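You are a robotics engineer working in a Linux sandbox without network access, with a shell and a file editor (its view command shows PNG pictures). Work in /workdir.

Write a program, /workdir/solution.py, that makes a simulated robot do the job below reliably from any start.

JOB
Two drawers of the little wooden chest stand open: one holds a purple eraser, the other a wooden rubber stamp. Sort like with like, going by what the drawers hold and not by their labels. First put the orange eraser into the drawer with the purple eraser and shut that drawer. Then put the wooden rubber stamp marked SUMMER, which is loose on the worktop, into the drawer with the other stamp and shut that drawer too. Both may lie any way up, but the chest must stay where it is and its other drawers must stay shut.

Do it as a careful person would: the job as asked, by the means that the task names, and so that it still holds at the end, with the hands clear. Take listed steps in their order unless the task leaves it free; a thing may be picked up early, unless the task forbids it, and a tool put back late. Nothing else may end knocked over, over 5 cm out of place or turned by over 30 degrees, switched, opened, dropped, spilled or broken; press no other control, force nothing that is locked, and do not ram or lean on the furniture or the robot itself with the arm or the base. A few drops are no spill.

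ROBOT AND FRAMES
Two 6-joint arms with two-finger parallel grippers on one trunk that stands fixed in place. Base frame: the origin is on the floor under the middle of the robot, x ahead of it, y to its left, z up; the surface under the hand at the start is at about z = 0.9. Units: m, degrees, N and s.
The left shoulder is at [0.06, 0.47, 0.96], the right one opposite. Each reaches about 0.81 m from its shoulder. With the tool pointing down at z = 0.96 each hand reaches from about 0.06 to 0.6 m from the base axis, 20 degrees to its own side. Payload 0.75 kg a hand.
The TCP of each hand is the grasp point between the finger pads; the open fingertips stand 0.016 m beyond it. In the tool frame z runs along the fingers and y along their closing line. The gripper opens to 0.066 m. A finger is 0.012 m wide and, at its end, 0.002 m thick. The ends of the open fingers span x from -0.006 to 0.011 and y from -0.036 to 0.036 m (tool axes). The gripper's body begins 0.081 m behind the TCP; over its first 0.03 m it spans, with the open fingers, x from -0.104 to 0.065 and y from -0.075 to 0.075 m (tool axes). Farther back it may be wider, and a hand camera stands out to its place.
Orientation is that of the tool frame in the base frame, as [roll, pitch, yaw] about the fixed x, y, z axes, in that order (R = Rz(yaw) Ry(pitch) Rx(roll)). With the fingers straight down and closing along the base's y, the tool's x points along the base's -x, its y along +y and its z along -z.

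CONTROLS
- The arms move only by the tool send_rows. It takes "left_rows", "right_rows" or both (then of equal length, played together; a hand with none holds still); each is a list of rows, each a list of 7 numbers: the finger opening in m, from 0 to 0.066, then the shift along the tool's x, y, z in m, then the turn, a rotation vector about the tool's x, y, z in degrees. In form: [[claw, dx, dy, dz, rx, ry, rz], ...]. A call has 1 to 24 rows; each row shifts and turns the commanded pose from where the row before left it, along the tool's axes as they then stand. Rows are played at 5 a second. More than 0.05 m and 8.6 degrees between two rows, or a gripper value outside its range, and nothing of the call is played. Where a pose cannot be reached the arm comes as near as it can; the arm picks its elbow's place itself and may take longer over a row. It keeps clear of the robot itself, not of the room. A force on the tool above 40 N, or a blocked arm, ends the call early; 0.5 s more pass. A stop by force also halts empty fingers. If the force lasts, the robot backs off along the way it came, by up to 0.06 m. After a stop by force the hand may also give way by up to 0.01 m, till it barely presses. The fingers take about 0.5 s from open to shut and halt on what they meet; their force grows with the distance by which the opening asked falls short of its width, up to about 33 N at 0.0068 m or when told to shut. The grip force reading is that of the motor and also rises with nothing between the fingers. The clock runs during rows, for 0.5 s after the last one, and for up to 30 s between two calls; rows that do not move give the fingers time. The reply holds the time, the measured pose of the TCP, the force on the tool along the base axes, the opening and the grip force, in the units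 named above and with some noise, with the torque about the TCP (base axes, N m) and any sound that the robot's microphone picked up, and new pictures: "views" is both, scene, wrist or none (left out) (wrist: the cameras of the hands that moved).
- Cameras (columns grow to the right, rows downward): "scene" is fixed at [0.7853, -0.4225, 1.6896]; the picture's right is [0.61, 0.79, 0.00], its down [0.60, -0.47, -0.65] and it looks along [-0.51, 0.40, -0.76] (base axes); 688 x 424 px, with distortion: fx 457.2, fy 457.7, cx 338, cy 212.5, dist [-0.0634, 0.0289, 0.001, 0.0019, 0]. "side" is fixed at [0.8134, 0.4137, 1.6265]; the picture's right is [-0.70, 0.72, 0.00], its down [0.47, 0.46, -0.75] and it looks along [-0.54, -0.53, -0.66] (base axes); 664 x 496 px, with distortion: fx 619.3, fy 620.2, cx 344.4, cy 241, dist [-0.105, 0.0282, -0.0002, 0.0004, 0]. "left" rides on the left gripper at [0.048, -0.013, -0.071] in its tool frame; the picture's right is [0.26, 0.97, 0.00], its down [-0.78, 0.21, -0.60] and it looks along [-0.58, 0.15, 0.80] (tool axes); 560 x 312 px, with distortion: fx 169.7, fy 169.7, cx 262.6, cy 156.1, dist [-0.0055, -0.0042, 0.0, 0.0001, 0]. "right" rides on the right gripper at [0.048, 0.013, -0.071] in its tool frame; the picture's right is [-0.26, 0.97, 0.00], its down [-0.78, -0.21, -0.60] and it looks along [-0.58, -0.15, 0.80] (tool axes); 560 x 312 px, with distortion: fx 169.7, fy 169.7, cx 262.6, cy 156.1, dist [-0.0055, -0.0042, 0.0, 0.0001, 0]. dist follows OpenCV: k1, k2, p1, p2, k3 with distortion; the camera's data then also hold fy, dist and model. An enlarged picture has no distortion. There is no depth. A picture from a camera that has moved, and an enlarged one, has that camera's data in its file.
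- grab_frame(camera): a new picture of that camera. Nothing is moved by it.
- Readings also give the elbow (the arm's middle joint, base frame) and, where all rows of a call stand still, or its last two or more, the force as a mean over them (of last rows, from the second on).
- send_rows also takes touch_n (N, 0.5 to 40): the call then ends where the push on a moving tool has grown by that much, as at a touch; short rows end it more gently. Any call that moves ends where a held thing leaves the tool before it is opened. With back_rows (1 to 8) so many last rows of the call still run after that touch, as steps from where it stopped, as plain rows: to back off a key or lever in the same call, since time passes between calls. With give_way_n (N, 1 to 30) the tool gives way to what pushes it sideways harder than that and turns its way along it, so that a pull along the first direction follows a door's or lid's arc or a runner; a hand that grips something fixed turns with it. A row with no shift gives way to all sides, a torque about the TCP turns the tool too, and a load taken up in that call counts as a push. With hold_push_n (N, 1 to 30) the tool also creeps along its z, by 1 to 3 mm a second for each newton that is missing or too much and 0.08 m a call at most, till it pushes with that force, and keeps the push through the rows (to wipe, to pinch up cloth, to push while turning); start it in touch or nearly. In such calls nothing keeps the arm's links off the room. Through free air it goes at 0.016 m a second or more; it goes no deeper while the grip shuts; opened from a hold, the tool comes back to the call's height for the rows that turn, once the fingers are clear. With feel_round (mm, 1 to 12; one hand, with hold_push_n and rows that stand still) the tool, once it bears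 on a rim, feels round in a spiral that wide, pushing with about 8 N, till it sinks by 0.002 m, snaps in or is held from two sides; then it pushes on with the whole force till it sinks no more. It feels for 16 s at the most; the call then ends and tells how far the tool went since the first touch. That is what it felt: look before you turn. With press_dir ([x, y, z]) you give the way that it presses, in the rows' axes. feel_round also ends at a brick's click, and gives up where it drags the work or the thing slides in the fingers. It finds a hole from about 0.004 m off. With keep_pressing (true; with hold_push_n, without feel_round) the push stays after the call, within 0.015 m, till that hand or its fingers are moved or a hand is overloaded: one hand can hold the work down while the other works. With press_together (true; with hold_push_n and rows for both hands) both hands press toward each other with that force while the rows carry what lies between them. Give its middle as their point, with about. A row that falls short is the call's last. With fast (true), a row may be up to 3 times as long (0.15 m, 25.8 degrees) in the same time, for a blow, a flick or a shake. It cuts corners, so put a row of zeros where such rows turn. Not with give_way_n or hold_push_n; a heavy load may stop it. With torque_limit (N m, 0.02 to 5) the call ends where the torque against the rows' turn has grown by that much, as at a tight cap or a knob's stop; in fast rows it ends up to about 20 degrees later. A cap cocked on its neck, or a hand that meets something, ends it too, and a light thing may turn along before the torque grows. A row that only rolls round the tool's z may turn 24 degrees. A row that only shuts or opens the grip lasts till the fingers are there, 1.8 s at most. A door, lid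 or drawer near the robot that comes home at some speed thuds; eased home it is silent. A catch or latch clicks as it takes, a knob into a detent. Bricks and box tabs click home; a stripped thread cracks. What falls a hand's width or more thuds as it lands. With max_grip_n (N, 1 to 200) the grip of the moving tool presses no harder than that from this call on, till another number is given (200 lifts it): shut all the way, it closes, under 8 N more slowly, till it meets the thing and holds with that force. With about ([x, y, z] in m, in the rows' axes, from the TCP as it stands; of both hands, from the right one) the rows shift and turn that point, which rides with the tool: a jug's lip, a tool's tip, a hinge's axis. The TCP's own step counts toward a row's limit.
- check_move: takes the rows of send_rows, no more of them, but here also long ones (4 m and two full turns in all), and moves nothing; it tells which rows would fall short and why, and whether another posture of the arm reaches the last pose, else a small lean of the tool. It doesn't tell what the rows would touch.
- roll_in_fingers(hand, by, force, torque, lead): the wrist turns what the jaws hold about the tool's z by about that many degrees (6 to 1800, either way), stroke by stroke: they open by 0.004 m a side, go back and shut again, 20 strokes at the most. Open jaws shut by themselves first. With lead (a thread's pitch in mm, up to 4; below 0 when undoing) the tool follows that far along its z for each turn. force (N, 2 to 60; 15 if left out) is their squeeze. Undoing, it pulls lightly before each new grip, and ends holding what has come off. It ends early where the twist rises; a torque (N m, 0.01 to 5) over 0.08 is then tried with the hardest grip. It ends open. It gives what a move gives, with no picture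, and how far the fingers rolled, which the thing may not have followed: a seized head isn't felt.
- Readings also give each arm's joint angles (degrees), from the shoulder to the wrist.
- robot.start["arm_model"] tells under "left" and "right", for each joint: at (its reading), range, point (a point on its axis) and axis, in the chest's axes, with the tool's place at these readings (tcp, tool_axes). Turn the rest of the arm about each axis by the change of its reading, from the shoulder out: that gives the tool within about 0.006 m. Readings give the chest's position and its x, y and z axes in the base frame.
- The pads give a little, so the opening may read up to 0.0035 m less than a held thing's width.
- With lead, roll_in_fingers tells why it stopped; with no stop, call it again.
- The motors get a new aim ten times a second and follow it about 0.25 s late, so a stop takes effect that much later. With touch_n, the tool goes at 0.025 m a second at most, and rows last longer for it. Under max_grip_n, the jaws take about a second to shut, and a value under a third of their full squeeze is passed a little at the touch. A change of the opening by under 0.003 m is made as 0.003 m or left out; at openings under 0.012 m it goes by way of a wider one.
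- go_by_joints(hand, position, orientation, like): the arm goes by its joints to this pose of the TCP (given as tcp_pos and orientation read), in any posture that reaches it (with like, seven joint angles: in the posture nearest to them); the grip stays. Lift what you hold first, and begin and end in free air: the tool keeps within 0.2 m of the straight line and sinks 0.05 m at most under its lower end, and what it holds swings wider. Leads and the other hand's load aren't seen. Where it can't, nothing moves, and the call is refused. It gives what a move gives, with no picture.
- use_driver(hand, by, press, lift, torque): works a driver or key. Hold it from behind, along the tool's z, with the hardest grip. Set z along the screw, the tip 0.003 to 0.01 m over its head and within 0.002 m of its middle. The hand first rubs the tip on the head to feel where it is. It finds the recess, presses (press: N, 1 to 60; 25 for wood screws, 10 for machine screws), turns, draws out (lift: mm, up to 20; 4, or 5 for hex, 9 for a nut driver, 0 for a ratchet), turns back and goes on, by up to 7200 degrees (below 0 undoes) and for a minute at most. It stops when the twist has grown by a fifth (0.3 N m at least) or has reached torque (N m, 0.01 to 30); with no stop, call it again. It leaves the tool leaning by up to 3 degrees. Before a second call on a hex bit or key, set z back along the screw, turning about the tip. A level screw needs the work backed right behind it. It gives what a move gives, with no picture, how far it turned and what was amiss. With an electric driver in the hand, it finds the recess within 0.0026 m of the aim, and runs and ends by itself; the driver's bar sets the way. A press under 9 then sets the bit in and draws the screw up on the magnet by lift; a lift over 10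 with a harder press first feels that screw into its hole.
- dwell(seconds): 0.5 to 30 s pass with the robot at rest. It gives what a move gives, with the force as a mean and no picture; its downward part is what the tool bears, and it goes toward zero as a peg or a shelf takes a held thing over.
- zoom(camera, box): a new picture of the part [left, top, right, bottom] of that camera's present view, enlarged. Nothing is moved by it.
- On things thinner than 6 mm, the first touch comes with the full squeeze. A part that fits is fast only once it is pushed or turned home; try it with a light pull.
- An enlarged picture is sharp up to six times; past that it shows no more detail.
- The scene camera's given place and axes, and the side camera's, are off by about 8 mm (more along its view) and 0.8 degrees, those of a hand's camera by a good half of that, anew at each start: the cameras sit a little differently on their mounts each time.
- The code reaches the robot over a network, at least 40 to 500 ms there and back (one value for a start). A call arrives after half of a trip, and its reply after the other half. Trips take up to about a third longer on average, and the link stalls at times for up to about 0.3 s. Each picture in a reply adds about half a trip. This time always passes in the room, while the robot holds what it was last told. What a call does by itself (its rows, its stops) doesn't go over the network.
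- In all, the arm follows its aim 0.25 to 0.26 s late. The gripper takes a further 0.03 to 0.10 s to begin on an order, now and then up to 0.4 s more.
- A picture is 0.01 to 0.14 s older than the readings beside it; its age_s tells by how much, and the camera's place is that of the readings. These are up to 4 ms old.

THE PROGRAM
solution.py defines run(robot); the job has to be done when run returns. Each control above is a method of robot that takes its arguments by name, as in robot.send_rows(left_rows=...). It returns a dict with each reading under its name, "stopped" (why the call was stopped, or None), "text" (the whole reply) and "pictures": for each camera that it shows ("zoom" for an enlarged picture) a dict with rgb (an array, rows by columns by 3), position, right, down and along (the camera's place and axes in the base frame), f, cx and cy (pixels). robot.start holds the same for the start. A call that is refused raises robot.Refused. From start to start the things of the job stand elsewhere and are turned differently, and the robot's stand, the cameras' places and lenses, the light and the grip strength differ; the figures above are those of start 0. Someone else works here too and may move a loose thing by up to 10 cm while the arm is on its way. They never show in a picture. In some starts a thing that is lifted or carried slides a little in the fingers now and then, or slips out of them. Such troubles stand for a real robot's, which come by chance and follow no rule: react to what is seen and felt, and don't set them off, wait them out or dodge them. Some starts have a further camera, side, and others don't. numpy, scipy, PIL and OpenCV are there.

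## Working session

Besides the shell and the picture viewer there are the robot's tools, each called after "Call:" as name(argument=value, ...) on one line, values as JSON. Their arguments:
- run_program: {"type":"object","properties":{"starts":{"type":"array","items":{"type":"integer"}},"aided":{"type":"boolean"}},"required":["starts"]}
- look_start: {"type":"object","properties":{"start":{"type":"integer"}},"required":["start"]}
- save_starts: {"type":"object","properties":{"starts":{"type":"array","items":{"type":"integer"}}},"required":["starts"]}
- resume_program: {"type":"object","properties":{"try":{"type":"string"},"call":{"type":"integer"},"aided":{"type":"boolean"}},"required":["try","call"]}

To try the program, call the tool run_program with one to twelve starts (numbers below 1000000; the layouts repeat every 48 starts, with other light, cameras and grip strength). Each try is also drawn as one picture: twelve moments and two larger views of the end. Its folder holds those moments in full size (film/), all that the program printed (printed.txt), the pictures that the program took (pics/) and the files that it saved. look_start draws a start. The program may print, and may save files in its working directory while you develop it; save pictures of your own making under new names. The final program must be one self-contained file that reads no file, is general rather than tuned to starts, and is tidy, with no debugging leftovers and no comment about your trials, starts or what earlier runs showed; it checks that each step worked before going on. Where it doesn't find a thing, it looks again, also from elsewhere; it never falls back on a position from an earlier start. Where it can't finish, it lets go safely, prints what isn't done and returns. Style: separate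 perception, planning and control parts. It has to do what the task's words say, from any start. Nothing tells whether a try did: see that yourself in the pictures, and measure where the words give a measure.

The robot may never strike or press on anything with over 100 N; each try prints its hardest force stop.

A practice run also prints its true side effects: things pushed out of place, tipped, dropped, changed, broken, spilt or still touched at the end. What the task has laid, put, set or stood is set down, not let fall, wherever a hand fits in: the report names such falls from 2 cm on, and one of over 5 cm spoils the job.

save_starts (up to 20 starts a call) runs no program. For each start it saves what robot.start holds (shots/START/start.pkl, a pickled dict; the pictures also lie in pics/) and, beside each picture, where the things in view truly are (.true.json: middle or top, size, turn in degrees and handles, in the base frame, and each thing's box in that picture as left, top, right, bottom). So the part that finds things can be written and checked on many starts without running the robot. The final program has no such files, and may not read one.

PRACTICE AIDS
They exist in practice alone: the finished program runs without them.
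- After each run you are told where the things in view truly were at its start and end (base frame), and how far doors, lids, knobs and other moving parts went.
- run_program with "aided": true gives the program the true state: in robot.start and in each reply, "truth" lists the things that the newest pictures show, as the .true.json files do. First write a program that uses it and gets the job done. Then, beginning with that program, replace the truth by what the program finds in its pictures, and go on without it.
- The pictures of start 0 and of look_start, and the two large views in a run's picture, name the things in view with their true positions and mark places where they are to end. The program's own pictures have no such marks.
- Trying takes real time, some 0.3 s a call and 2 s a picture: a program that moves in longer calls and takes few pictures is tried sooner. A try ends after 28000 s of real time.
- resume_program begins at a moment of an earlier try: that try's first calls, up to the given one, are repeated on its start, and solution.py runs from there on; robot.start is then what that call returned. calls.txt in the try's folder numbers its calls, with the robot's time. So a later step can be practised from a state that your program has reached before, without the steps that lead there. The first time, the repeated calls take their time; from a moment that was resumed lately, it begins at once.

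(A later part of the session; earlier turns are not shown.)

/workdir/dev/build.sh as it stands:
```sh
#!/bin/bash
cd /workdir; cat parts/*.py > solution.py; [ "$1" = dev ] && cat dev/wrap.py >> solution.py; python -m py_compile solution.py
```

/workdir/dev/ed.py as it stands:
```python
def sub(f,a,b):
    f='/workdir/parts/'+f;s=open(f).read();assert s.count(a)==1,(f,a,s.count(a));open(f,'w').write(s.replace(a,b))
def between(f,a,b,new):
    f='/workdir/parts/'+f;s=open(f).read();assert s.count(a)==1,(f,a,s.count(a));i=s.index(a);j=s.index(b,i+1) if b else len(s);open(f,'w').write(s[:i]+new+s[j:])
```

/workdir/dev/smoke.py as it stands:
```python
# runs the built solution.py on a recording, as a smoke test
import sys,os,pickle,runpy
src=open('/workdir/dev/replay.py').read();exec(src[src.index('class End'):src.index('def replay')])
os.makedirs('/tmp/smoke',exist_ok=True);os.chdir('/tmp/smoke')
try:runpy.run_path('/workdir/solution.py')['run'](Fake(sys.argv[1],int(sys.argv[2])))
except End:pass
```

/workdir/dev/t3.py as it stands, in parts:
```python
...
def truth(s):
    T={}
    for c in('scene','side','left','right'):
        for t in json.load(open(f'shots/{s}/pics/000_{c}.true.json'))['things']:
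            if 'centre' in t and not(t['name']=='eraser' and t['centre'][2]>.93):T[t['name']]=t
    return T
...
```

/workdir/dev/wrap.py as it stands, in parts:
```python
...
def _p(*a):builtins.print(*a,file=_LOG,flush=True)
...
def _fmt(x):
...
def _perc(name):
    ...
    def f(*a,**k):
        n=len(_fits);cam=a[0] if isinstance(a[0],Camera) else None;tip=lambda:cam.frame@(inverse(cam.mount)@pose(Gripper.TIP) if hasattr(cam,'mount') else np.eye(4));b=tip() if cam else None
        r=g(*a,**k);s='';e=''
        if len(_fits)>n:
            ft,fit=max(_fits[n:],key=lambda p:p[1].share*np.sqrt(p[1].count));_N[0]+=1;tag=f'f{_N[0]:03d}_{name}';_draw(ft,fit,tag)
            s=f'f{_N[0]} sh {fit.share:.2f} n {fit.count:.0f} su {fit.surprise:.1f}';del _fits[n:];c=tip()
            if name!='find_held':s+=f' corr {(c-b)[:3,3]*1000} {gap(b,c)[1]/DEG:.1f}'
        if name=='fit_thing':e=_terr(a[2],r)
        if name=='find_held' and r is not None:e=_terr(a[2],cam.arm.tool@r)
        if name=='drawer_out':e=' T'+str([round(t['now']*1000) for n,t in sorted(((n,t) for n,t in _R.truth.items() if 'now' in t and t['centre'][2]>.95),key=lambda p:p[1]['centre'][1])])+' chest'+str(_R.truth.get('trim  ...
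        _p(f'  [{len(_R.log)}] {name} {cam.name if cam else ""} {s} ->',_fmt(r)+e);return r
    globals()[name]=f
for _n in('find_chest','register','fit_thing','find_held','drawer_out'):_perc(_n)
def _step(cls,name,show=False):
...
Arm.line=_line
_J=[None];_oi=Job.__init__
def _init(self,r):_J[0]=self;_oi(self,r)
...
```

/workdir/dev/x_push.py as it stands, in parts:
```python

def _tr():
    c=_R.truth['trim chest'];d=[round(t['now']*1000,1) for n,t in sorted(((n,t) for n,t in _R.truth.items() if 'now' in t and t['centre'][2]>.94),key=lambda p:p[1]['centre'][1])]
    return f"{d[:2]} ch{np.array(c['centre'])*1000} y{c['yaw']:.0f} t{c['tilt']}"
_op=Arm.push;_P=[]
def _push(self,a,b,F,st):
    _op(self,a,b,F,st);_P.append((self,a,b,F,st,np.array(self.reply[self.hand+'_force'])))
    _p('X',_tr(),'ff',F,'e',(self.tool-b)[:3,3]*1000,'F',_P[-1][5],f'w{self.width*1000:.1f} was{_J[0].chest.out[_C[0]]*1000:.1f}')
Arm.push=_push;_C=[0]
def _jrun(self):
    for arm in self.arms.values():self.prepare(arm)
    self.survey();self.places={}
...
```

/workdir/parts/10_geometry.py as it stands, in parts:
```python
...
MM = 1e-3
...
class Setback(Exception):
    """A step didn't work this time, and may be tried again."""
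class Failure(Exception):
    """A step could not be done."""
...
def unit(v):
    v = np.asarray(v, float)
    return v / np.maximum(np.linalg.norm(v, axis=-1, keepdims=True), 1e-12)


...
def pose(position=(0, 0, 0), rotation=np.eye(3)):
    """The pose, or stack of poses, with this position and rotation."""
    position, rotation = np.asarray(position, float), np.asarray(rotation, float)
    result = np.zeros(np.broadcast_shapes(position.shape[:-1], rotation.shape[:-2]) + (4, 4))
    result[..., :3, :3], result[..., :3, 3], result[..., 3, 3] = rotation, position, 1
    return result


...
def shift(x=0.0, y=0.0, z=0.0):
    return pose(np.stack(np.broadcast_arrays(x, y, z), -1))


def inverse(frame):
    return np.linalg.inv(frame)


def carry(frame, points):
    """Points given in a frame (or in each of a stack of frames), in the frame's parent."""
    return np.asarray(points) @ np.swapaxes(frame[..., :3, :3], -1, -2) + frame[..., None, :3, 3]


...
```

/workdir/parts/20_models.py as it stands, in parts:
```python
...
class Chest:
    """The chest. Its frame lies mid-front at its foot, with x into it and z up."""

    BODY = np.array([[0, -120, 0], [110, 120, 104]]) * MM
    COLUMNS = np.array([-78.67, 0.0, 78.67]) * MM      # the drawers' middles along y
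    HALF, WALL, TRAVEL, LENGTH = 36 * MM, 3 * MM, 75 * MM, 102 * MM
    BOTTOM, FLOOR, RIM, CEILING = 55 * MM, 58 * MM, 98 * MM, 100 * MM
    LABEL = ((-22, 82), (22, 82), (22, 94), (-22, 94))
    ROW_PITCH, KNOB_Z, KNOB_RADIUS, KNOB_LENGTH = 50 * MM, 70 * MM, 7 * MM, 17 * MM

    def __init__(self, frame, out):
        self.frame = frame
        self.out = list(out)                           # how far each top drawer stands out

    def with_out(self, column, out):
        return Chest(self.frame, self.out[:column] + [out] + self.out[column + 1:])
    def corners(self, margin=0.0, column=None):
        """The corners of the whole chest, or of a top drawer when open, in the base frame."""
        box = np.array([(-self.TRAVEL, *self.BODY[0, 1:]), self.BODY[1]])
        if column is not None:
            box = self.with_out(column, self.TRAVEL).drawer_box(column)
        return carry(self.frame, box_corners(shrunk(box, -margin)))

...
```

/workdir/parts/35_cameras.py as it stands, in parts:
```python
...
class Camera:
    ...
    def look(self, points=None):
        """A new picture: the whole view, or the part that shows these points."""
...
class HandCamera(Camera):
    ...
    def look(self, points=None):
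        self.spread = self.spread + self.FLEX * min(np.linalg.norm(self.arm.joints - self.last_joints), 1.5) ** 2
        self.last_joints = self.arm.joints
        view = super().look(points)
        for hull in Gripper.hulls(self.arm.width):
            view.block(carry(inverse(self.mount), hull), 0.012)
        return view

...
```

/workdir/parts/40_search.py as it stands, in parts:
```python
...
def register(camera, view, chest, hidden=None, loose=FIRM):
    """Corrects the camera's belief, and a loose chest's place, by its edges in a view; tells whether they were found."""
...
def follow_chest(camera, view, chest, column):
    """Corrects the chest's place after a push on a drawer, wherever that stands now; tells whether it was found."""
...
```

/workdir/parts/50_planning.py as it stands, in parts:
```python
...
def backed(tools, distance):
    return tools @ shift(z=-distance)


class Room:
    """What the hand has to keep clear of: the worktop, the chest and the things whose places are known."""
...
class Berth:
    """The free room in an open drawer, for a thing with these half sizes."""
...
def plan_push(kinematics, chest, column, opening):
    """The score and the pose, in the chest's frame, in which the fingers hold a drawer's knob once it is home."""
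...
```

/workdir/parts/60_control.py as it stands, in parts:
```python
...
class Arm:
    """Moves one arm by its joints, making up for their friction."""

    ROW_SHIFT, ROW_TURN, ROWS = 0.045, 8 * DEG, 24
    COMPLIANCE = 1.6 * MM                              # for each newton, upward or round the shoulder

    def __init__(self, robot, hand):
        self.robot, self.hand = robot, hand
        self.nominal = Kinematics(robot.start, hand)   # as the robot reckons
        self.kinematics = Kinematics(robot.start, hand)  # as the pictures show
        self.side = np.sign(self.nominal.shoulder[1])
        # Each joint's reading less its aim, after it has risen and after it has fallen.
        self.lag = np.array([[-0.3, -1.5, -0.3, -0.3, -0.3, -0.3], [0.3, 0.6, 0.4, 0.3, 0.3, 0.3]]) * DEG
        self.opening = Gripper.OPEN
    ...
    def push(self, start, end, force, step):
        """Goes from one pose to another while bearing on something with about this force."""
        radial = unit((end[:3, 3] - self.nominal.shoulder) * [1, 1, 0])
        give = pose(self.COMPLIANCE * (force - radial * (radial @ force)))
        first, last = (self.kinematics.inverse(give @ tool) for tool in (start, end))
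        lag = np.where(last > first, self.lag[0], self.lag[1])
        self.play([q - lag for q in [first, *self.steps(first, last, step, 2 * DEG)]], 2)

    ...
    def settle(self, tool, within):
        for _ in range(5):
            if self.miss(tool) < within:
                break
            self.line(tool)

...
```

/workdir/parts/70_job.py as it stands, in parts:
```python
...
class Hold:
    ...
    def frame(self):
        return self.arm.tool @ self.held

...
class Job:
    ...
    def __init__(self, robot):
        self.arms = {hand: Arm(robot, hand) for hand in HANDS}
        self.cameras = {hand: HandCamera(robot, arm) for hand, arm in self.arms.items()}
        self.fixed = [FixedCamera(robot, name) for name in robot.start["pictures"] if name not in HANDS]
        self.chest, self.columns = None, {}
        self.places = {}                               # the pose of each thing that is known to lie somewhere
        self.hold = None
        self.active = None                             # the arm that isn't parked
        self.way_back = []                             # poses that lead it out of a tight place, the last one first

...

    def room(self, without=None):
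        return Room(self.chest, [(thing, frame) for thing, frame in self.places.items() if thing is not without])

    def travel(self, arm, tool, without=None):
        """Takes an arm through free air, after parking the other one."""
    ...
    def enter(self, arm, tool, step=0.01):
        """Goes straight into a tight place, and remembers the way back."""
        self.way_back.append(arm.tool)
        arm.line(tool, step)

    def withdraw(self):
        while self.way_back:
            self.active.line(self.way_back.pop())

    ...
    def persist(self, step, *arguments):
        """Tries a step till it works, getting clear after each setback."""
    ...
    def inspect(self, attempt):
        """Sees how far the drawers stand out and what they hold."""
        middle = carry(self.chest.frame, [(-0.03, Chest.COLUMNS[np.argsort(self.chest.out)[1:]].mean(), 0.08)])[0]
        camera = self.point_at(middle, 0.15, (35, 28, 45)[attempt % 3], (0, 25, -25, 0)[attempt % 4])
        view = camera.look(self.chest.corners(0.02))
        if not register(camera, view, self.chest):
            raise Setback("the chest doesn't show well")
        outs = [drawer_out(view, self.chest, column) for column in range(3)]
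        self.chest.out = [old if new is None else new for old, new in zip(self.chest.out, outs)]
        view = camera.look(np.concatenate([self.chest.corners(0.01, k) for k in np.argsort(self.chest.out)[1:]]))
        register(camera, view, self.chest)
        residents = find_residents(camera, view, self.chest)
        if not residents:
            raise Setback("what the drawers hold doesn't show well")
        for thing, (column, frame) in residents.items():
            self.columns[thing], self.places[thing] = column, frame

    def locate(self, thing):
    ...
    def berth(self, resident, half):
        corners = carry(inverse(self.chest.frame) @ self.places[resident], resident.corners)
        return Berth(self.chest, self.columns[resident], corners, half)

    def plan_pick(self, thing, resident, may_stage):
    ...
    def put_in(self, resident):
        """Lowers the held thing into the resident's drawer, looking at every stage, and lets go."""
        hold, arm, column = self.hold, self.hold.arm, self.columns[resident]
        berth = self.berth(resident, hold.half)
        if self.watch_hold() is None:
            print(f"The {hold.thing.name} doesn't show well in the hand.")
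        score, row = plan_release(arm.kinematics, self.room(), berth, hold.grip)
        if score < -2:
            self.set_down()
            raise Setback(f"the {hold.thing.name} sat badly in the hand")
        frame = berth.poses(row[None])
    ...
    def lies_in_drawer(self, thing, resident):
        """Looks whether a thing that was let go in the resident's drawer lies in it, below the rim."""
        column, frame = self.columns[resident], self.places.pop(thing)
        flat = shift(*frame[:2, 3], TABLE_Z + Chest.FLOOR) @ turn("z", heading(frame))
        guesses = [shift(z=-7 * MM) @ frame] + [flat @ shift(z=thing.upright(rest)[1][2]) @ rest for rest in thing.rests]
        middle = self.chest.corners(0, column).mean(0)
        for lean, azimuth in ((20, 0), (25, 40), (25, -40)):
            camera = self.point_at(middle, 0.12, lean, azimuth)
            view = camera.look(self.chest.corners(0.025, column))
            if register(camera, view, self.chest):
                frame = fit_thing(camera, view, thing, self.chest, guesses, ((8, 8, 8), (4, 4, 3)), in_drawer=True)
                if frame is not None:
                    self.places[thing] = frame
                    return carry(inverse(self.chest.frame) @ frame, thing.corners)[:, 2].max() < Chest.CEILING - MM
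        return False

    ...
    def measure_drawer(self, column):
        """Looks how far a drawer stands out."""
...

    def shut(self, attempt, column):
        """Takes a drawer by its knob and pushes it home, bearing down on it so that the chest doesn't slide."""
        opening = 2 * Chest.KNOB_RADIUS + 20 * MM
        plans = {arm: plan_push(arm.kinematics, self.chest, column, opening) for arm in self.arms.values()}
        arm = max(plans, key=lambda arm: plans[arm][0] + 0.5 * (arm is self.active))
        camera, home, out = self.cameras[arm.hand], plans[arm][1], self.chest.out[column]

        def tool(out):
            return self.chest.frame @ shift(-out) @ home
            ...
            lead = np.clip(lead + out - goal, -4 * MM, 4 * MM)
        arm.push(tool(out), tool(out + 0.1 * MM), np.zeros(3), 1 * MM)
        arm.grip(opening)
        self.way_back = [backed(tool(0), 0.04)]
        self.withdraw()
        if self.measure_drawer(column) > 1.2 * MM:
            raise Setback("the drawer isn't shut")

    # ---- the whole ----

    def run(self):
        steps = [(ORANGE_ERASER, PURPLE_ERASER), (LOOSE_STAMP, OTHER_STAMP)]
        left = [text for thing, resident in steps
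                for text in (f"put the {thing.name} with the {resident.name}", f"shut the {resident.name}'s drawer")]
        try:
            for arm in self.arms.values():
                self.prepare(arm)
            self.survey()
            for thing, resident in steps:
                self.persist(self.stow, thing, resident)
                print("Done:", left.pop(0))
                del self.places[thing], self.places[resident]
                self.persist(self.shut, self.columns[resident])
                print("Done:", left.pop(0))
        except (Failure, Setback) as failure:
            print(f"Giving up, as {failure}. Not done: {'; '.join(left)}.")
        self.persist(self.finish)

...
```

Call:
run_program(starts=[17,63,3,28], aided=true)

```text
start 17: the program ran to its end; ended at 132 s after 69 calls; force stops 0; side effects: none; picture: runs/015_start17/film.png
truly, at the start (base frame, m): eraser middle [0.401, -0.194, 0.906], turned -113.0 degrees; inside of the tags drawer top [0.571, -0.129, 0.958], turned -90.0 degrees; tags drawer middle [0.568, -0.129, 0.97], slid to 0.075 (shut 0.0, open 0.075); summer stamp middle [0.5, 0.124, 0.913], turned -43.0 degrees; inside of the gems drawer top [0.571, -0.05, 0.958], turned -90.0 degrees; gems drawer middle [0.568, -0.05, 0.97], slid to 0.075 (shut 0.0, open 0.075); eraser middle [0.59, -0.128, 0.964], turned -90.0 degrees; school stamp middle [0.59, -0.05, 0.971], turned -90.0 degrees; foam square middle [0.583, 0.306, 0.901], turned -90.0 degrees; foam square middle [0.583, 0.293, 0.901], turned -90.0 degrees; foam square middle [0.595, 0.306, 0.901], turned -90.0 degrees; foam square middle [0.583, 0.281, 0.901], turned -90.0 degrees; foam square middle [0.595, 0.293, 0.901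], turned -90.0 degrees; foam square middle [0.583, 0.268, 0.901], turned -90.0 degrees; foam square middle [0.608, 0.306, 0.901], turned -90.0 degrees; foam square middle [0.595, 0.281, 0.901], turned -90.0 degrees
truly, at the end (base frame, m): eraser middle [0.401, -0.194, 0.906], turned -113.0 degrees; inside of the tags drawer top [0.645, -0.129, 0.958], turned -91.0 degrees; tags drawer middle [0.642, -0.129, 0.97], slid to 0.0 (shut 0.0, open 0.075); summer stamp middle [0.5, 0.124, 0.913], turned -43.0 degrees; inside of the gems drawer top [0.646, -0.05, 0.958], turned -91.0 degrees; gems drawer middle [0.643, -0.05, 0.97], slid to 0.0001 (shut 0.0, open 0.075)
truly, parts that move: tags drawer slides from 0 (shut) to 75 (open) mm: 75 at the start, -0 to 75 on the way, 0 at the end; gems drawer slides from 0 (shut) to 75 (open) mm: 75 at the start, -0 to 75 on the way, 0.1 at the end; buttons drawer slides from 0 (shut) to 75 (open) mm: 0 at the start, 0 to 0 on the way, 0 at the end; studs drawer slides from 0 (shut) to 75 (open) mm: 0 at the start, 0 to 0 on the way, 0 at the end; top middle drawer unit drawer slides from 0 (shut) to 475 (open) mm: 0 at the start, 0 to 0 on the way, 0 at the end; scraps drawer slides from 0 (shut) to 75 (open) mm: 0 at the start, 0 to 0 on the way, 0 at the end; spares drawer slides from 0 (shut) to 75 (open) mm: 0 at the start, 0 to 0 on the way, 0 at the end
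cpu 14 calls 69

start 63: the program ran to its end; ended at 126 s after 65 calls; force stops 0; side effects: none; picture: runs/015_start63/film.png
truly, at the start (base frame, m): eraser middle [0.473, 0.286, 0.906], turned -39.0 degrees; inside of the tags drawer top [0.521, 0.471, 0.958], turned -90.0 degrees; tags drawer middle [0.518, 0.471, 0.97], slid to 0.075 (shut 0.0, open 0.075); summer stamp middle [0.364, 0.708, 0.913], turned 74.0 degrees; inside of the gems drawer top [0.521, 0.55, 0.958], turned -90.0 degrees; gems drawer middle [0.518, 0.55, 0.97], slid to 0.075 (shut 0.0, open 0.075); eraser middle [0.54, 0.472, 0.964], turned -90.0 degrees; school stamp middle [0.54, 0.55, 0.971], turned -90.0 degrees; trim chest middle [0.6, 0.55, 0.952], turned -90.0 degrees; buttons drawer middle [0.593, 0.629, 0.97], slid to 0.0 (shut 0.0, open 0.075); studs drawer middle [0.593, 0.629, 0.92], slid to 0.0 (shut 0.0, open 0.075)
truly, at the end (base frame, m): eraser middle [0.473, 0.286, 0.906], turned -39.0 degrees; inside of the tags drawer top [0.596, 0.471, 0.958], turned -90.0 degrees; tags drawer middle [0.593, 0.471, 0.97], slid to 0.0019 (shut 0.0, open 0.075); summer stamp middle [0.364, 0.708, 0.913], turned 74.0 degrees; inside of the gems drawer top [0.593, 0.55, 0.958], turned -90.0 degrees; gems drawer middle [0.59, 0.55, 0.97], slid to 0.0044 (shut 0.0, open 0.075); eraser middle [0.614, 0.472, 0.964], turned -90.0 degrees; school stamp middle [0.612, 0.55, 0.971], turned -90.0 degrees; scraps drawer middle [0.595, 0.471, 0.92], slid to 0.0 (shut 0.0, open 0.075); trim chest middle [0.601, 0.55, 0.952], turned -90.0 degrees; buttons drawer middle [0.594, 0.629, 0.97], slid to 0.0 (shut 0.0, open 0.075); spares drawer middle [0.595, 0.55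, 0.92], slid to 0.0 (shut 0.0, open 0.075)
truly, parts that move: tags drawer slides from 0 (shut) to 75 (open) mm: 75 at the start, -0 to 75 on the way, 1.9 at the end; gems drawer slides from 0 (shut) to 75 (open) mm: 75 at the start, 2.5 to 75 on the way, 4.4 at the end; buttons drawer slides from 0 (shut) to 75 (open) mm: 0 at the start, 0 to 0 on the way, 0 at the end; studs drawer slides from 0 (shut) to 75 (open) mm: 0 at the start, 0 to 0 on the way, 0 at the end; spares drawer slides from 0 (shut) to 75 (open) mm: 0 at the start, 0 to 0 on the way, 0 at the end; scraps drawer slides from 0 (shut) to 75 (open) mm: 0 at the start, 0 to 0 on the way, 0 at the end
cpu 13 calls 65

start 3: the program ran to its end; ended at 149 s after 76 calls; force stops 0; side effects: none; picture: runs/015_start3/film.png
truly, at the start (base frame, m): eraser middle [0.461, -0.113, 0.906], turned 129.0 degrees; inside of the tags drawer top [0.571, 0.021, 0.958], turned -90.0 degrees; tags drawer middle [0.568, 0.021, 0.97], slid to 0.075 (shut 0.0, open 0.075); summer stamp middle [0.462, 0.293, 0.913], turned -14.0 degrees; inside of the gems drawer top [0.571, 0.1, 0.958], turned -90.0 degrees; gems drawer middle [0.568, 0.1, 0.97], slid to 0.075 (shut 0.0, open 0.075); school stamp middle [0.59, 0.1, 0.971], turned -90.0 degrees; eraser middle [0.59, 0.022, 0.964], turned -90.0 degrees; buttons drawer middle [0.643, 0.179, 0.97], slid to 0.0 (shut 0.0, open 0.075); trim chest middle [0.65, 0.1, 0.952], turned -90.0 degrees; studs drawer middle [0.643, 0.179, 0.92], slid to 0.0 (shut 0.0, open 0.075); spares drawer middle [0.643, 0.1, 0.92], slid to 0.0 (shut 0.0, open 0.075); top right drawer unit drawer middle [0.527, -0.45, 0.779], slid to 0.0 (shut 0.0, open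 0.475); foam square middle [0.608, 0.357, 0.901], turned -90.0 degrees
truly, at the end (base frame, m): eraser middle [0.461, -0.113, 0.906], turned 129.0 degrees; inside of the tags drawer top [0.648, 0.024, 0.958], turned -90.0 degrees; tags drawer middle [0.645, 0.024, 0.97], slid to 0.0014 (shut 0.0, open 0.075); summer stamp middle [0.462, 0.293, 0.913], turned -14.0 degrees; inside of the gems drawer top [0.648, 0.103, 0.958], turned -90.0 degrees; gems drawer middle [0.646, 0.103, 0.97], slid to 0.0002 (shut 0.0, open 0.075); foam square middle [0.583, 0.456, 0.901], turned -90.0 degrees; foam square middle [0.583, 0.443, 0.901], turned -90.0 degrees; foam square middle [0.583, 0.431, 0.901], turned -90.0 degrees; foam square middle [0.583, 0.419, 0.901], turned -90.0 degrees; foam square middle [0.595, 0.456, 0.901], turned -90.0 degrees; foam square middle [0.595, 0.443, 0.901], turned -90.0 degrees; foam square middle [0.595, 0.431, 0.901], turned -90.0 degrees; foam square middle [0.595, 0.419, 0.901], turned -90.0 degrees; foam square middle [0.595, 0.406, 0.901], turned -90.0 degrees; foam square middle [0.595, 0.394, 0.901], turned -90.0 degrees
truly, parts that move: tags drawer slides from 0 (shut) to 75 (open) mm: 75 at the start, -0 to 75 on the way, 1.4 at the end; gems drawer slides from 0 (shut) to 75 (open) mm: 75 at the start, -0 to 75 on the way, 0.2 at the end; buttons drawer slides from 0 (shut) to 75 (open) mm: 0 at the start, 0 to 0 on the way, 0 at the end; studs drawer slides from 0 (shut) to 75 (open) mm: 0 at the start, 0 to 0 on the way, 0 at the end; spares drawer slides from 0 (shut) to 75 (open) mm: 0 at the start, 0 to 0 on the way, 0 at the end; top right drawer unit drawer slides from 0 (shut) to 475 (open) mm: 0 at the start, 0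 to 0 on the way, 0 at the end; top middle drawer unit drawer slides from 0 (shut) to 475 (open) mm: 0 at the start, 0 to 0 on the way, 0 at the end; second middle drawer unit drawer slides from 0 (shut) to 475 (open) mm: 0 at the start, 0 to 0 on the way, 0 at the end
cpu 14 calls 76

start 28: the program ran to its end; ended at 132 s after 68 calls; force stops 0; side effects: none; picture: runs/015_start28/film.png
truly, at the start (base frame, m): eraser middle [0.382, -0.256, 0.906], turned -32.0 degrees; tags drawer middle [0.568, -0.129, 0.97], slid to 0.075 (shut 0.0, open 0.075); summer stamp middle [0.521, 0.222, 0.913], turned 94.0 degrees; inside of the gems drawer top [0.571, -0.05, 0.958], turned -90.0 degrees; gems drawer middle [0.568, -0.05, 0.97], slid to 0.075 (shut 0.0, open 0.075); eraser middle [0.59, -0.128, 0.964], turned -90.0 degrees; school stamp middle [0.59, -0.05, 0.971], turned -90.0 degrees; foam square middle [0.583, 0.306, 0.901], turned -90.0 degrees; foam square middle [0.583, 0.293, 0.901], turned -90.0 degrees; foam square middle [0.595, 0.306, 0.901], turned -90.0 degrees; foam square middle [0.583, 0.281, 0.901], turned -90.0 degrees; foam square middle [0.595, 0.293, 0.901], turned -90.0 degrees; foam square middle [0.583, 0.268, 0.901], turned -90.0 degrees; foam square middle [0.608, 0.306, 0.901], turned -90.0 degrees; foam square middle [0.595, 0.281, 0.901], turned -90.0 degrees; foam square middle [0.608, 0.293, 0.901], turned -90.0 degrees
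truly, at the end (base frame, m): eraser middle [0.382, -0.256, 0.906], turned -32.0 degrees; inside of the tags drawer top [0.644, -0.128, 0.958], turned -91.0 degrees; tags drawer middle [0.641, -0.128, 0.97], slid to 0.0015 (shut 0.0, open 0.075); summer stamp middle [0.521, 0.222, 0.913], turned 94.0 degrees; inside of the gems drawer top [0.646, -0.05, 0.958], turned -91.0 degrees; gems drawer middle [0.643, -0.05, 0.97], slid to 0.0009 (shut 0.0, open 0.075)
truly, parts that move: tags drawer slides from 0 (shut) to 75 (open) mm: 75 at the start, 0.9 to 75 on the way, 1.5 at the end; gems drawer slides from 0 (shut) to 75 (open) mm: 75 at the start, 0.1 to 75 on the way, 0.9 at the end; buttons drawer slides from 0 (shut) to 75 (open) mm: 0 at the start, 0 to 0 on the way, 0 at the end; spares drawer slides from 0 (shut) to 75 (open) mm: 0 at the start, 0 to 0 on the way, 0 at the end; studs drawer slides from 0 (shut) to 75 (open) mm: 0 at the start, 0 to 0 on the way, 0 at the end; top middle drawer unit drawer slides from 0 (shut) to 475 (open) mm: 0 at the start, 0 to 0 on the way, 0 at the end; scraps drawer slides from 0 (shut) to 75 (open) mm: 0 at the start, 0 to 0 on the way, 0 at the end
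cpu 13 calls 68
```

```bash
cd /workdir && for d in runs/015_*; do echo == $d; grep -E '^X|TEXT|STOP|plan_push|drawer_out' $d/log.txt | cut -c1-220; done
```

```text
== runs/015_start17
  [12] drawer_out   -> 0.0750 T[75, 75, 0] chest[0.65, -0.05, 0.952]
  [12] drawer_out   -> 0.0750 T[75, 75, 0] chest[0.65, -0.05, 0.952]
  [12] drawer_out   -> 0.0000 T[75, 75, 0] chest[0.65, -0.05, 0.952]
  plan_push -24.9 [-19.2 -68.4  73.5] rpy[-103.   13. -136.]
  plan_push 6.7 [-19.2 -82.5  80.1] rpy[152.  41. 161.]
X [52.6, 75.0] ch[651. -49. 953.] y-90 t1 ff [ 3.5  0.  -8. ] e [ 3.  -0.  -1.3] F [-12.9  -8.3   7.5] w12.9 was75.0
X [33.1, 75.0] ch[652. -49. 952.] y-90 t0 ff [  3.5  -0.  -10.8] e [ 4.2 -0.5 -1.4] F [-12.  -10.3   8.1] w12.9 was51.7
X [13.8, 75.0] ch[652. -49. 952.] y-90 t0 ff [  3.5   0.  -14. ] e [ 2.7  1.4 -1. ] F [-8.2 -3.6 12.6] w12.9 was32.4
X [7.7, 75.0] ch[652. -49. 952.] y-90 t0 ff [  3.5   0.  -14. ] e [ 2.5  1.2 -1.1] F [-13.1  -8.8   8.6] w12.9 was12.2
X [-0.0, 75.0] ch[652. -49. 952.] y-90 t0 ff [  3.5   0.  -14. ] e [ 3.6  1.1 -1. ] F [-14.2 -10.    9.9] w12.9 was6.2
X [0.0, 75.0] ch[649. -51. 952.] y-91 t0 ff [0. 0. 0.] e [-1.4  0.6 -0.3] F [-6.  -6.1 -0.1] w12.9 was0.0
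  [36] drawer_out   -> 0.0000 T[0, 75, 0] chest[0.649, -0.051, 0.952]
X measured 0.0 [0.0, 75.0] ch[649. -51. 952.] y-91 t0
X loaded-free [-0.6  0.8  7.6] [0.8 0.8 9.4]
  plan_push 5.2 [-21.6   6.7  76. ] rpy[-115.   35. -129.]
  plan_push 6.7 [-21.8  -4.8  77.4] rpy[127.  47. 136.]
X [0.0, 56.1] ch[650. -50. 952.] y-91 t0 ff [ 3.5 -0.  -8. ] e [-0.3  0.2 -1. ] F [-12.4 -10.6   7.4] w13.0 was75.0
X [0.0, 33.7] ch[650. -50. 952.] y-91 t0 ff [ 3.5  0.  -9.9] e [ 0.3  0.6 -0.5] F [-13.7 -10.6   8.9] w13.0 was57.4
X [0.0, 13.0] ch[650. -50. 952.] y-91 t0 ff [  3.5   0.  -14. ] e [ 0.8  0.7 -0.6] F [-12.5  -9.   11.7] w13.0 was34.9
X [0.0, 5.0] ch[651. -50. 952.] y-91 t0 ff [  3.5   0.  -14. ] e [ 1.   0.6 -0.8] F [-12.8  -9.6  11.3] w13.0 was14.2
X [0.0, -0.0] ch[652. -49. 952.] y-91 t0 ff [  3.5   0.  -14. ] e [ 0.4  0.9 -0.5] F [-14.9  -9.5  11.3] w13.0 was5.8
X [0.0, 0.0] ch[650. -50. 952.] y-91 t0 ff [0. 0. 0.] e [-1.  -0.1  0.9] F [ 7.4  6.  -0.3] w13.0 was0.0
  [63] drawer_out   -> 0.0000 T[0, 0, 0] chest[0.65, -0.05, 0.952]
X measured 0.0 [0.0, 0.1] ch[650. -50. 952.] y-91 t0
X loaded-free [-1.4 -0.1  6.2] [-1.9  0.5  7.8]
== runs/015_start28
  [12] drawer_out   -> 0.0750 T[75, 75, 0] chest[0.65, -0.05, 0.952]
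  [12] drawer_out   -> 0.0750 T[75, 75, 0] chest[0.65, -0.05, 0.952]
  [12] drawer_out   -> 0.0000 T[75, 75, 0] chest[0.65, -0.05, 0.952]
  plan_push -23.2 [-19.8 -68.8  73.3] rpy[-102.   14. -133.]
  plan_push 6.7 [-19.2 -82.5  80.1] rpy[152.  41. 161.]
X [52.5, 75.0] ch[649. -49. 954.] y-90 t2 ff [ 3.5 -0.  -8. ] e [ 1.5  0.6 -2.8] F [-12.9  -8.    5. ] w13.0 was75.0
X [34.4, 75.0] ch[651. -49. 952.] y-90 t0 ff [  3.5  -0.1 -10.8] e [ 3.6 -0.9 -2. ] F [-12.7  -8.8   7.4] w13.0 was51.6
X [13.7, 75.0] ch[652. -49. 952.] y-90 t0 ff [  3.5  -0.  -14. ] e [ 3.3  0.2 -1.1] F [-13.   -7.6  10.2] w13.0 was33.5
X [7.2, 75.0] ch[652. -49. 952.] y-90 t0 ff [  3.5  -0.  -14. ] e [ 3.9  0.3 -1.1] F [-13.   -8.8   9.8] w13.0 was11.7
X [0.9, 75.0] ch[652. -49. 952.] y-90 t0 ff [  3.5  -0.  -14. ] e [ 4.1  0.6 -1. ] F [-13.3  -7.5  11.7] w13.0 was5.3
X [1.5, 75.0] ch[650. -50. 952.] y-91 t0 ff [0. 0. 0.] e [-2.1 -0.2 -0.6] F [-4.8 -4.7 -1.2] w13.0 was0.0
  [37] drawer_out   -> 0.0015 T[2, 75, 0] chest[0.65, -0.05, 0.952]
X setback the drawer isn't shut
X measured 1.5 [1.5, 75.0] ch[650. -50. 952.] y-91 t0
X loaded-free [-1.1  1.9  6.5] [-0.1  2.   8.3]
  plan_push 5.3 [-21.7   6.5  76. ] rpy[-115.   36. -128.]
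  plan_push 6.7 [-21.6  -5.   77.5] rpy[128.  45. 138.]
X [1.5, 55.4] ch[650. -50. 952.] y-91 t0 ff [ 3.5 -0.1 -8. ] e [ 1.   1.5 -0.6] F [-12.9  -8.7   8.2] w13.0 was75.0
X [1.5, 32.8] ch[651. -50. 952.] y-91 t0 ff [  3.5  -0.1 -10.3] e [2.4 0.5 0.1] F [-12.6  -9.    9.9] w13.0 was55.1
X [1.5, 12.4] ch[651. -50. 952.] y-91 t0 ff [  3.5  -0.1 -14. ] e [ 3.2  0.4 -0.1] F [-11.7  -8.   11.8] w13.0 was32.4
X [1.5, 6.1] ch[651. -50. 952.] y-91 t0 ff [  3.5  -0.1 -14. ] e [ 3.8  0.6 -0.1] F [-11.9  -8.1  11.1] w13.0 was11.8
X [1.5, 0.2] ch[651. -50. 952.] y-91 t0 ff [  3.5  -0.1 -14. ] e [ 3.1  0.5 -0.3] F [-12.8  -8.6  11.5] w13.0 was5.4
X [1.5, 0.8] ch[651. -50. 952.] y-91 t0 ff [0. 0. 0.] e [-0.4  0.1  0.2] F [2.6 2.5 0.4] w13.0 was0.0
  [62] drawer_out   -> 0.0005 T[2, 1, 0] chest[0.65, -0.05, 0.952]
X measured 0.5 [1.5, 0.9] ch[650. -50. 952.] y-91 t0
X loaded-free [-1.9  3.   7. ] [-1.3  3.   8.6]
== runs/015_start3
  [12] drawer_out   -> 0.0750 T[75, 75, 0] chest[0.65, 0.1, 0.952]
  [12] drawer_out   -> 0.0750 T[75, 75, 0] chest[0.65, 0.1, 0.952]
  [12] drawer_out   -> 0.0000 T[75, 75, 0] chest[0.65, 0.1, 0.952]
  plan_push 0.4 [-23.8 -78.2  76.1] rpy[-161.   75. -162.]
  plan_push 5.8 [-21.9 -84.6  76.3] rpy[117.  39. 128.]
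X [49.6, 75.0] ch[650. 100. 953.] y-90 t1 ff [ 3.5  0.  -8. ] e [ 1.8  0.2 -2.5] F [-12.3 -14.7   7.3] w12.9 was75.0
X [27.6, 75.0] ch[651. 100. 952.] y-90 t0 ff [  3.5   0.1 -10.3] e [ 3.3  0.9 -0.8] F [-12.7 -13.9   9.7] w12.9 was55.3
X [8.3, 75.0] ch[651. 100. 952.] y-90 t0 ff [  3.5   0.1 -14. ] e [ 2.8  0.6 -1.1] F [-11.9 -13.1  11.6] w12.9 was31.7
X [2.3, 75.0] ch[651. 101. 952.] y-90 t0 ff [  3.5   0.1 -14. ] e [ 2.8  0.3 -1.2] F [-13.2 -13.4  11.5] w12.9 was12.2
X [-0.0, 75.0] ch[653. 103. 952.] y-90 t0 ff [  3.5   0.1 -14. ] e [ 1.2  1.8 -1.2] F [-15.7 -14.9  12. ] w12.9 was6.1
X [1.4, 75.0] ch[653. 102. 952.] y-90 t0 ff [0. 0. 0.] e [-1.4  1.1  0.3] F [ 9.  10.3 -0.5] w12.9 was0.5
  [40] drawer_out   -> 0.0015 T[1, 75, 0] chest[0.653, 0.102, 0.952]
X setback the drawer isn't shut
X measured 1.5 [1.4, 75.0] ch[653. 102. 952.] y-90 t0
X loaded-free [-0.6  1.7  6.6] [-0.4  1.   6.6]
  plan_push 6.7 [-21.4   2.1  79. ] rpy[-156.   55. -160.]
  plan_push 3.6 [-20.7  -9.1  73.6] rpy[103.  17. 129.]
X [1.4, 53.0] ch[653. 102. 953.] y-90 t1 ff [ 3.5 -0.  -8. ] e [ 1.5 -0.1 -1.7] F [-11.4   9.5   7. ] w12.9 was75.0
X [1.4, 33.5] ch[653. 102. 952.] y-90 t0 ff [  3.5  -0.  -10.6] e [ 2.6 -0.7 -0.3] F [-11.7   8.4   8.7] w12.9 was53.3
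X [1.4, 10.9] ch[654. 102. 952.] y-90 t0 ff [  3.5  -0.  -14. ] e [ 4.4 -1.2 -0.8] F [-11.3   7.8  10.9] w12.9 was33.2
X [1.4, 5.4] ch[654. 102. 952.] y-90 t0 ff [  3.5  -0.  -14. ] e [ 3.7 -0.2 -0.6] F [-11.9   8.7  12.1] w12.9 was11.3
X [1.4, -0.0] ch[654. 102. 952.] y-90 t0 ff [  3.5  -0.  -14. ] e [ 2.7 -0.2 -0.8] F [-16.7  11.   12.2] w12.9 was6.0
X [1.4, 0.2] ch[653. 103. 952.] y-90 t0 ff [0. 0. 0.] e [-1.1  0.9  0.3] F [-2.7  4.3 -0.2] w12.9 was0.0
  [71] drawer_out   -> 0.0000 T[1, 0, 0] chest[0.653, 0.103, 0.952]
X measured 0.0 [1.4, 0.2] ch[653. 103. 952.] y-90 t0
X loaded-free [-1.7 -2.3  6.1] [-0.7 -2.9  7.6]
== runs/015_start63
  [12] drawer_out   -> 0.0750 T[75, 75, 0] chest[0.6, 0.55, 0.952]
  [12] drawer_out   -> 0.0750 T[75, 75, 0] chest[0.6, 0.55, 0.952]
  [12] drawer_out   -> 0.0000 T[75, 75, 0] chest[0.6, 0.55, 0.952]
  plan_push 6.7 [-21.4 -84.7  76.9] rpy[121.  40. 134.]
  plan_push -373.3 [-15.3 -90.9  69.9] rpy[ 89.  -0. 154.]
X [51.2, 75.0] ch[598. 550. 954.] y-90 t3 ff [ 3.5  0.  -8. ] e [ 1.6 -0.7 -3.1] F [-14.4   1.    9.1] w12.9 was75.0
X [28.5, 75.0] ch[598. 550. 954.] y-90 t3 ff [  3.5   0.  -10.5] e [ 4.1  0.9 -2.5] F [-15.6   2.7  13.3] w12.9 was53.8
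X [9.5, 75.0] ch[601. 550. 952.] y-90 t0 ff [  3.5   0.  -14. ] e [ 5.5  0.4 -0.1] F [-16.8   2.9  19. ] w12.9 was32.1
X [5.5, 75.0] ch[601. 550. 952.] y-90 t0 ff [  3.5   0.  -14. ] e [ 4.5  0.4 -0.2] F [-16.1   1.   18.4] w12.9 was9.5
X [-0.0, 75.0] ch[601. 550. 952.] y-90 t0 ff [  3.5   0.  -14. ] e [ 3.5  0.6 -0.4] F [-18.    1.5  16.8] w12.9 was5.5
X [1.9, 75.0] ch[601. 550. 952.] y-90 t0 ff [0. 0. 0.] e [-1.7  0.8 -0.2] F [ 2.6 -1.1 -4.2] w12.9 was0.0
  [34] drawer_out   -> 0.0015 T[2, 75, 0] chest[0.601, 0.55, 0.952]
X setback the drawer isn't shut
X measured 1.5 [1.9, 75.0] ch[601. 550. 952.] y-90 t0
X loaded-free [-1.8 -0.7  8.9] [-2.9  2.  10.9]
  plan_push 6.7 [-21.4   8.1  74.3] rpy[-106.   23. -126.]
  plan_push -494.1 [-15.  -12.3  69.9] rpy[ 89.  -0. 156.]
X [1.9, 51.3] ch[598. 550. 955.] y-90 t3 ff [ 3.5  0.  -8. ] e [ 0.1  0.3 -3.7] F [-14.   -4.5  11.5] w12.9 was75.0
X [1.9, 33.7] ch[599. 550. 954.] y-90 t3 ff [  3.5   0.  -10.7] e [ 0.9 -0.9 -2.9] F [-15.8  -5.7  14.9] w12.9 was52.7
X [1.9, 14.8] ch[601. 550. 952.] y-90 t0 ff [  3.5   0.  -14. ] e [ 3.3 -1.  -0.8] F [-15.1  -5.6  19.9] w12.9 was34.1
X [1.9, 10.6] ch[601. 550. 952.] y-90 t0 ff [  3.5   0.  -14. ] e [ 2.3 -1.  -0.6] F [-15.8  -3.9  20.4] w12.9 was11.7
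X [1.9, 2.6] ch[602. 550. 952.] y-90 t0 ff [  3.5   0.  -14. ] e [ 2.  -1.1 -0.7] F [-16.1  -6.6  18.1] w12.9 was7.1
X [1.9, 4.4] ch[601. 550. 952.] y-90 t0 ff [0. 0. 0.] e [-1.7 -1.7 -0.4] F [ 3.3  0.3 -6. ] w12.9 was0.0
  [60] drawer_out   -> 0.0055 T[2, 4, 0] chest[0.601, 0.55, 0.952]
X setback the drawer isn't shut
X measured 5.5 [1.9, 4.4] ch[601. 550. 952.] y-90 t0
X loaded-free [-3.5  1.   8.7] [-4.2 -1.2 12.1]
```

```bash
cd /workdir
python - <<'E'
exec(open('dev/ed.py').read())
sub('60_control.py','''    COMPLIANCE = 1.6 * MM                              # for each newton, upward or round the shoulder
''','''    COMPLIANCE = 2.6 * MM                              # up or sideways, for each newton and each metre of reach
''')
sub('60_control.py','''        radial = unit((end[:3, 3] - self.nominal.shoulder) * [1, 1, 0])
        give = pose(self.COMPLIANCE * (force - radial * (radial @ force)))
''','''        reach = (end[:3, 3] - self.nominal.shoulder) * [1, 1, 0]
        give = pose(self.COMPLIANCE * np.linalg.norm(reach) * (force - unit(reach) * (unit(reach) @ force)))
''')
sub('70_job.py','''        self.chest, self.columns = None, {}
        self.places = {}                               # the pose of each thing that is known to lie somewhere
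''','''        self.chest = None
        self.residents = {}                            # what lay in the drawers: its column, its pose in the chest's frame
        self.places = {}                               # the pose of each loose thing that is known to lie somewhere
''')
sub('70_job.py','''    def room(self, without=None):
        return Room(self.chest, [(thing, frame) for thing, frame in self.places.items() if thing is not without])
''','''    def room(self, without=None):
        things = [(thing, self.chest.frame @ local) for thing, (_, local) in self.residents.items()]
        return Room(self.chest, things + [(thing, frame) for thing, frame in self.places.items() if thing is not without])
''')
sub('70_job.py','''        for thing, (column, frame) in residents.items():
            self.columns[thing], self.places[thing] = column, frame
''','''        self.residents = {thing: (column, inverse(self.chest.frame) @ frame) for thing, (column, frame) in residents.items()}
''')
sub('70_job.py','''        corners = carry(inverse(self.chest.frame) @ self.places[resident], resident.corners)
        return Berth(self.chest, self.columns[resident], corners, half)
''','''        column, local = self.residents[resident]
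        return Berth(self.chest, column, carry(local, resident.corners), half)
''')
sub('70_job.py','self.hold, self.hold.arm, self.columns[resident]','self.hold, self.hold.arm, self.residents[resident][0]')
sub('70_job.py','column, frame = self.columns[resident], self.places.pop(thing)','column, frame = self.residents[resident][0], self.places.pop(thing)')
sub('70_job.py','''                del self.places[thing], self.places[resident]
                self.persist(self.shut, self.columns[resident])
''','''                del self.places[thing]
                self.persist(self.shut, self.residents.pop(resident)[0])
''')
between('70_job.py','    def shut(self, attempt, column):','    # ---- the whole ----','''    def take_knob(self, column):
        """Grips a drawer's knob; gives the arm."""
        plans = {arm: plan_push(arm.kinematics, self.chest, column, Chest.KNOB_OPENING) for arm in self.arms.values()}
        arm = max(plans, key=lambda arm: plans[arm][0] + 0.5 * (arm is self.active))
        if plans[arm][0] < -3:
            raise Failure("no hand can take the drawer's knob")
        camera, grip = self.cameras[arm.hand], shift(-self.chest.out[column]) @ plans[arm][1]
        arm.opening = Chest.KNOB_OPENING
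        self.travel(arm, backed(self.chest.frame @ grip, 0.04))
        if not register(camera, camera.look(self.chest.corners(0.02)), self.chest):
            raise Setback("the chest doesn't show well")
        self.enter(arm, self.chest.frame @ grip)
        arm.settle(self.chest.frame @ grip, 1.5 * MM)
        arm.grip(0)
        if abs(arm.width - 2 * Chest.KNOB_RADIUS) > 4 * MM:
            arm.grip(Chest.KNOB_OPENING)
            raise Setback("the fingers missed the knob")
        return arm

    def push_home(self, arm, column, moment):
        """Pushes a drawer home by its gripped knob, in strokes. The chest is light, so the hand bears down on it,
        with a moment about its front edge that is too small to tip it."""
        camera, start, out, lead = self.cameras[arm.hand], self.chest.frame, self.chest.out[column], 0
        home = shift(out) @ inverse(start) @ arm.tool

        def tool(out):
            return self.chest.frame @ shift(-out) @ home

        def force(ahead, down):
            return self.chest.frame[:3, :3] @ [ahead, 0, -down]

        for _ in range(12):
            goal = max(out - 0.02, 6 * MM) if out > 9 * MM else -1.5 * MM
            down = min(moment / (out + 0.013), 12)
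            arm.push(tool(out - lead), tool(goal - lead), force(3.5, down), 4 * MM if goal > 0 else 0.6 * MM)
            follow_chest(camera, camera.look(self.chest.corners(0.02)), self.chest, column)
            out = self.chest.out[column] = max(home[0, 3] - (inverse(self.chest.frame) @ arm.tool)[0, 3], 0)
            slid = (inverse(start) @ self.chest.frame)[0, 3]
            if slid > 8 * MM:
                arm.push(tool(out), tool(out + slid), force(-2, 0), 2 * MM)
                raise Setback("the chest slid with the drawer")
            if goal < 0 and out < 1 * MM:
                break
            lead = np.clip(lead + out - goal, -4 * MM, 4 * MM)
        arm.push(tool(out - lead - 0.5 * MM), tool(out - lead - 0.6 * MM), force(2, 0), 1 * MM)

    def shut(self, attempt, column):
        if attempt == 0 or self.measure_drawer(column) > Chest.SHUT:
            arm = self.take_knob(column)
            try:
                self.push_home(arm, column, min(0.5 + 0.1 * attempt, 0.8))
            finally:
                arm.grip(Chest.KNOB_OPENING)
                self.way_back = [backed(arm.tool, 0.04)]
            self.withdraw()
            if self.measure_drawer(column) > Chest.SHUT:
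                raise Setback("the drawer isn't shut")

''')
sub('20_models.py','''    LABEL = (''','''    SHUT, KNOB_OPENING = 1.2 * MM, 34 * MM             # how far a shut drawer may stand out; the fingers round a knob
    LABEL = (''')
s=open('dev/wrap.py').read()
s=s.replace("_J=[None];","""def _tr():
    c=_R.truth.get('trim chest')
    if c is None:return ''
    d=[round(t['now']*1000,1) for n,t in sorted(((n,t) for n,t in _R.truth.items() if 'now' in t and t['centre'][2]>.94),key=lambda p:p[1]['centre'][1])]
    return f"T{d[:2]} ch{np.array(c['centre'])*1000} y{c['yaw']:.0f} t{c['tilt']}"
_op=Arm.push
def _push(self,a,b,F,st):
    _op(self,a,b,F,st);_p(f'    [{len(_R.log)}] push',_tr(),'ff',F,'e',(self.tool-b)[:3,3]*1000,'F',np.array(self.reply[self.hand+'_force']),f'w{self.width*1000:.1f}')
Arm.push=_push
_J=[None];""")
s=s.replace("'find_held','drawer_out'):_perc","'find_held','drawer_out','follow_chest'):_perc")
s=s.replace("        if name=='fit_thing':e=","        if name=='follow_chest':e=' '+_fmt(a[2].frame)\n        if name=='fit_thing':e=")
open('dev/wrap.py','w').write(s)
E
dev/build.sh dev && python dev/smoke.py 015_start17 14 && echo ok
```

```text
DIVERGED 14 send_rows zoom
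cpu 7 calls 13
ok
```

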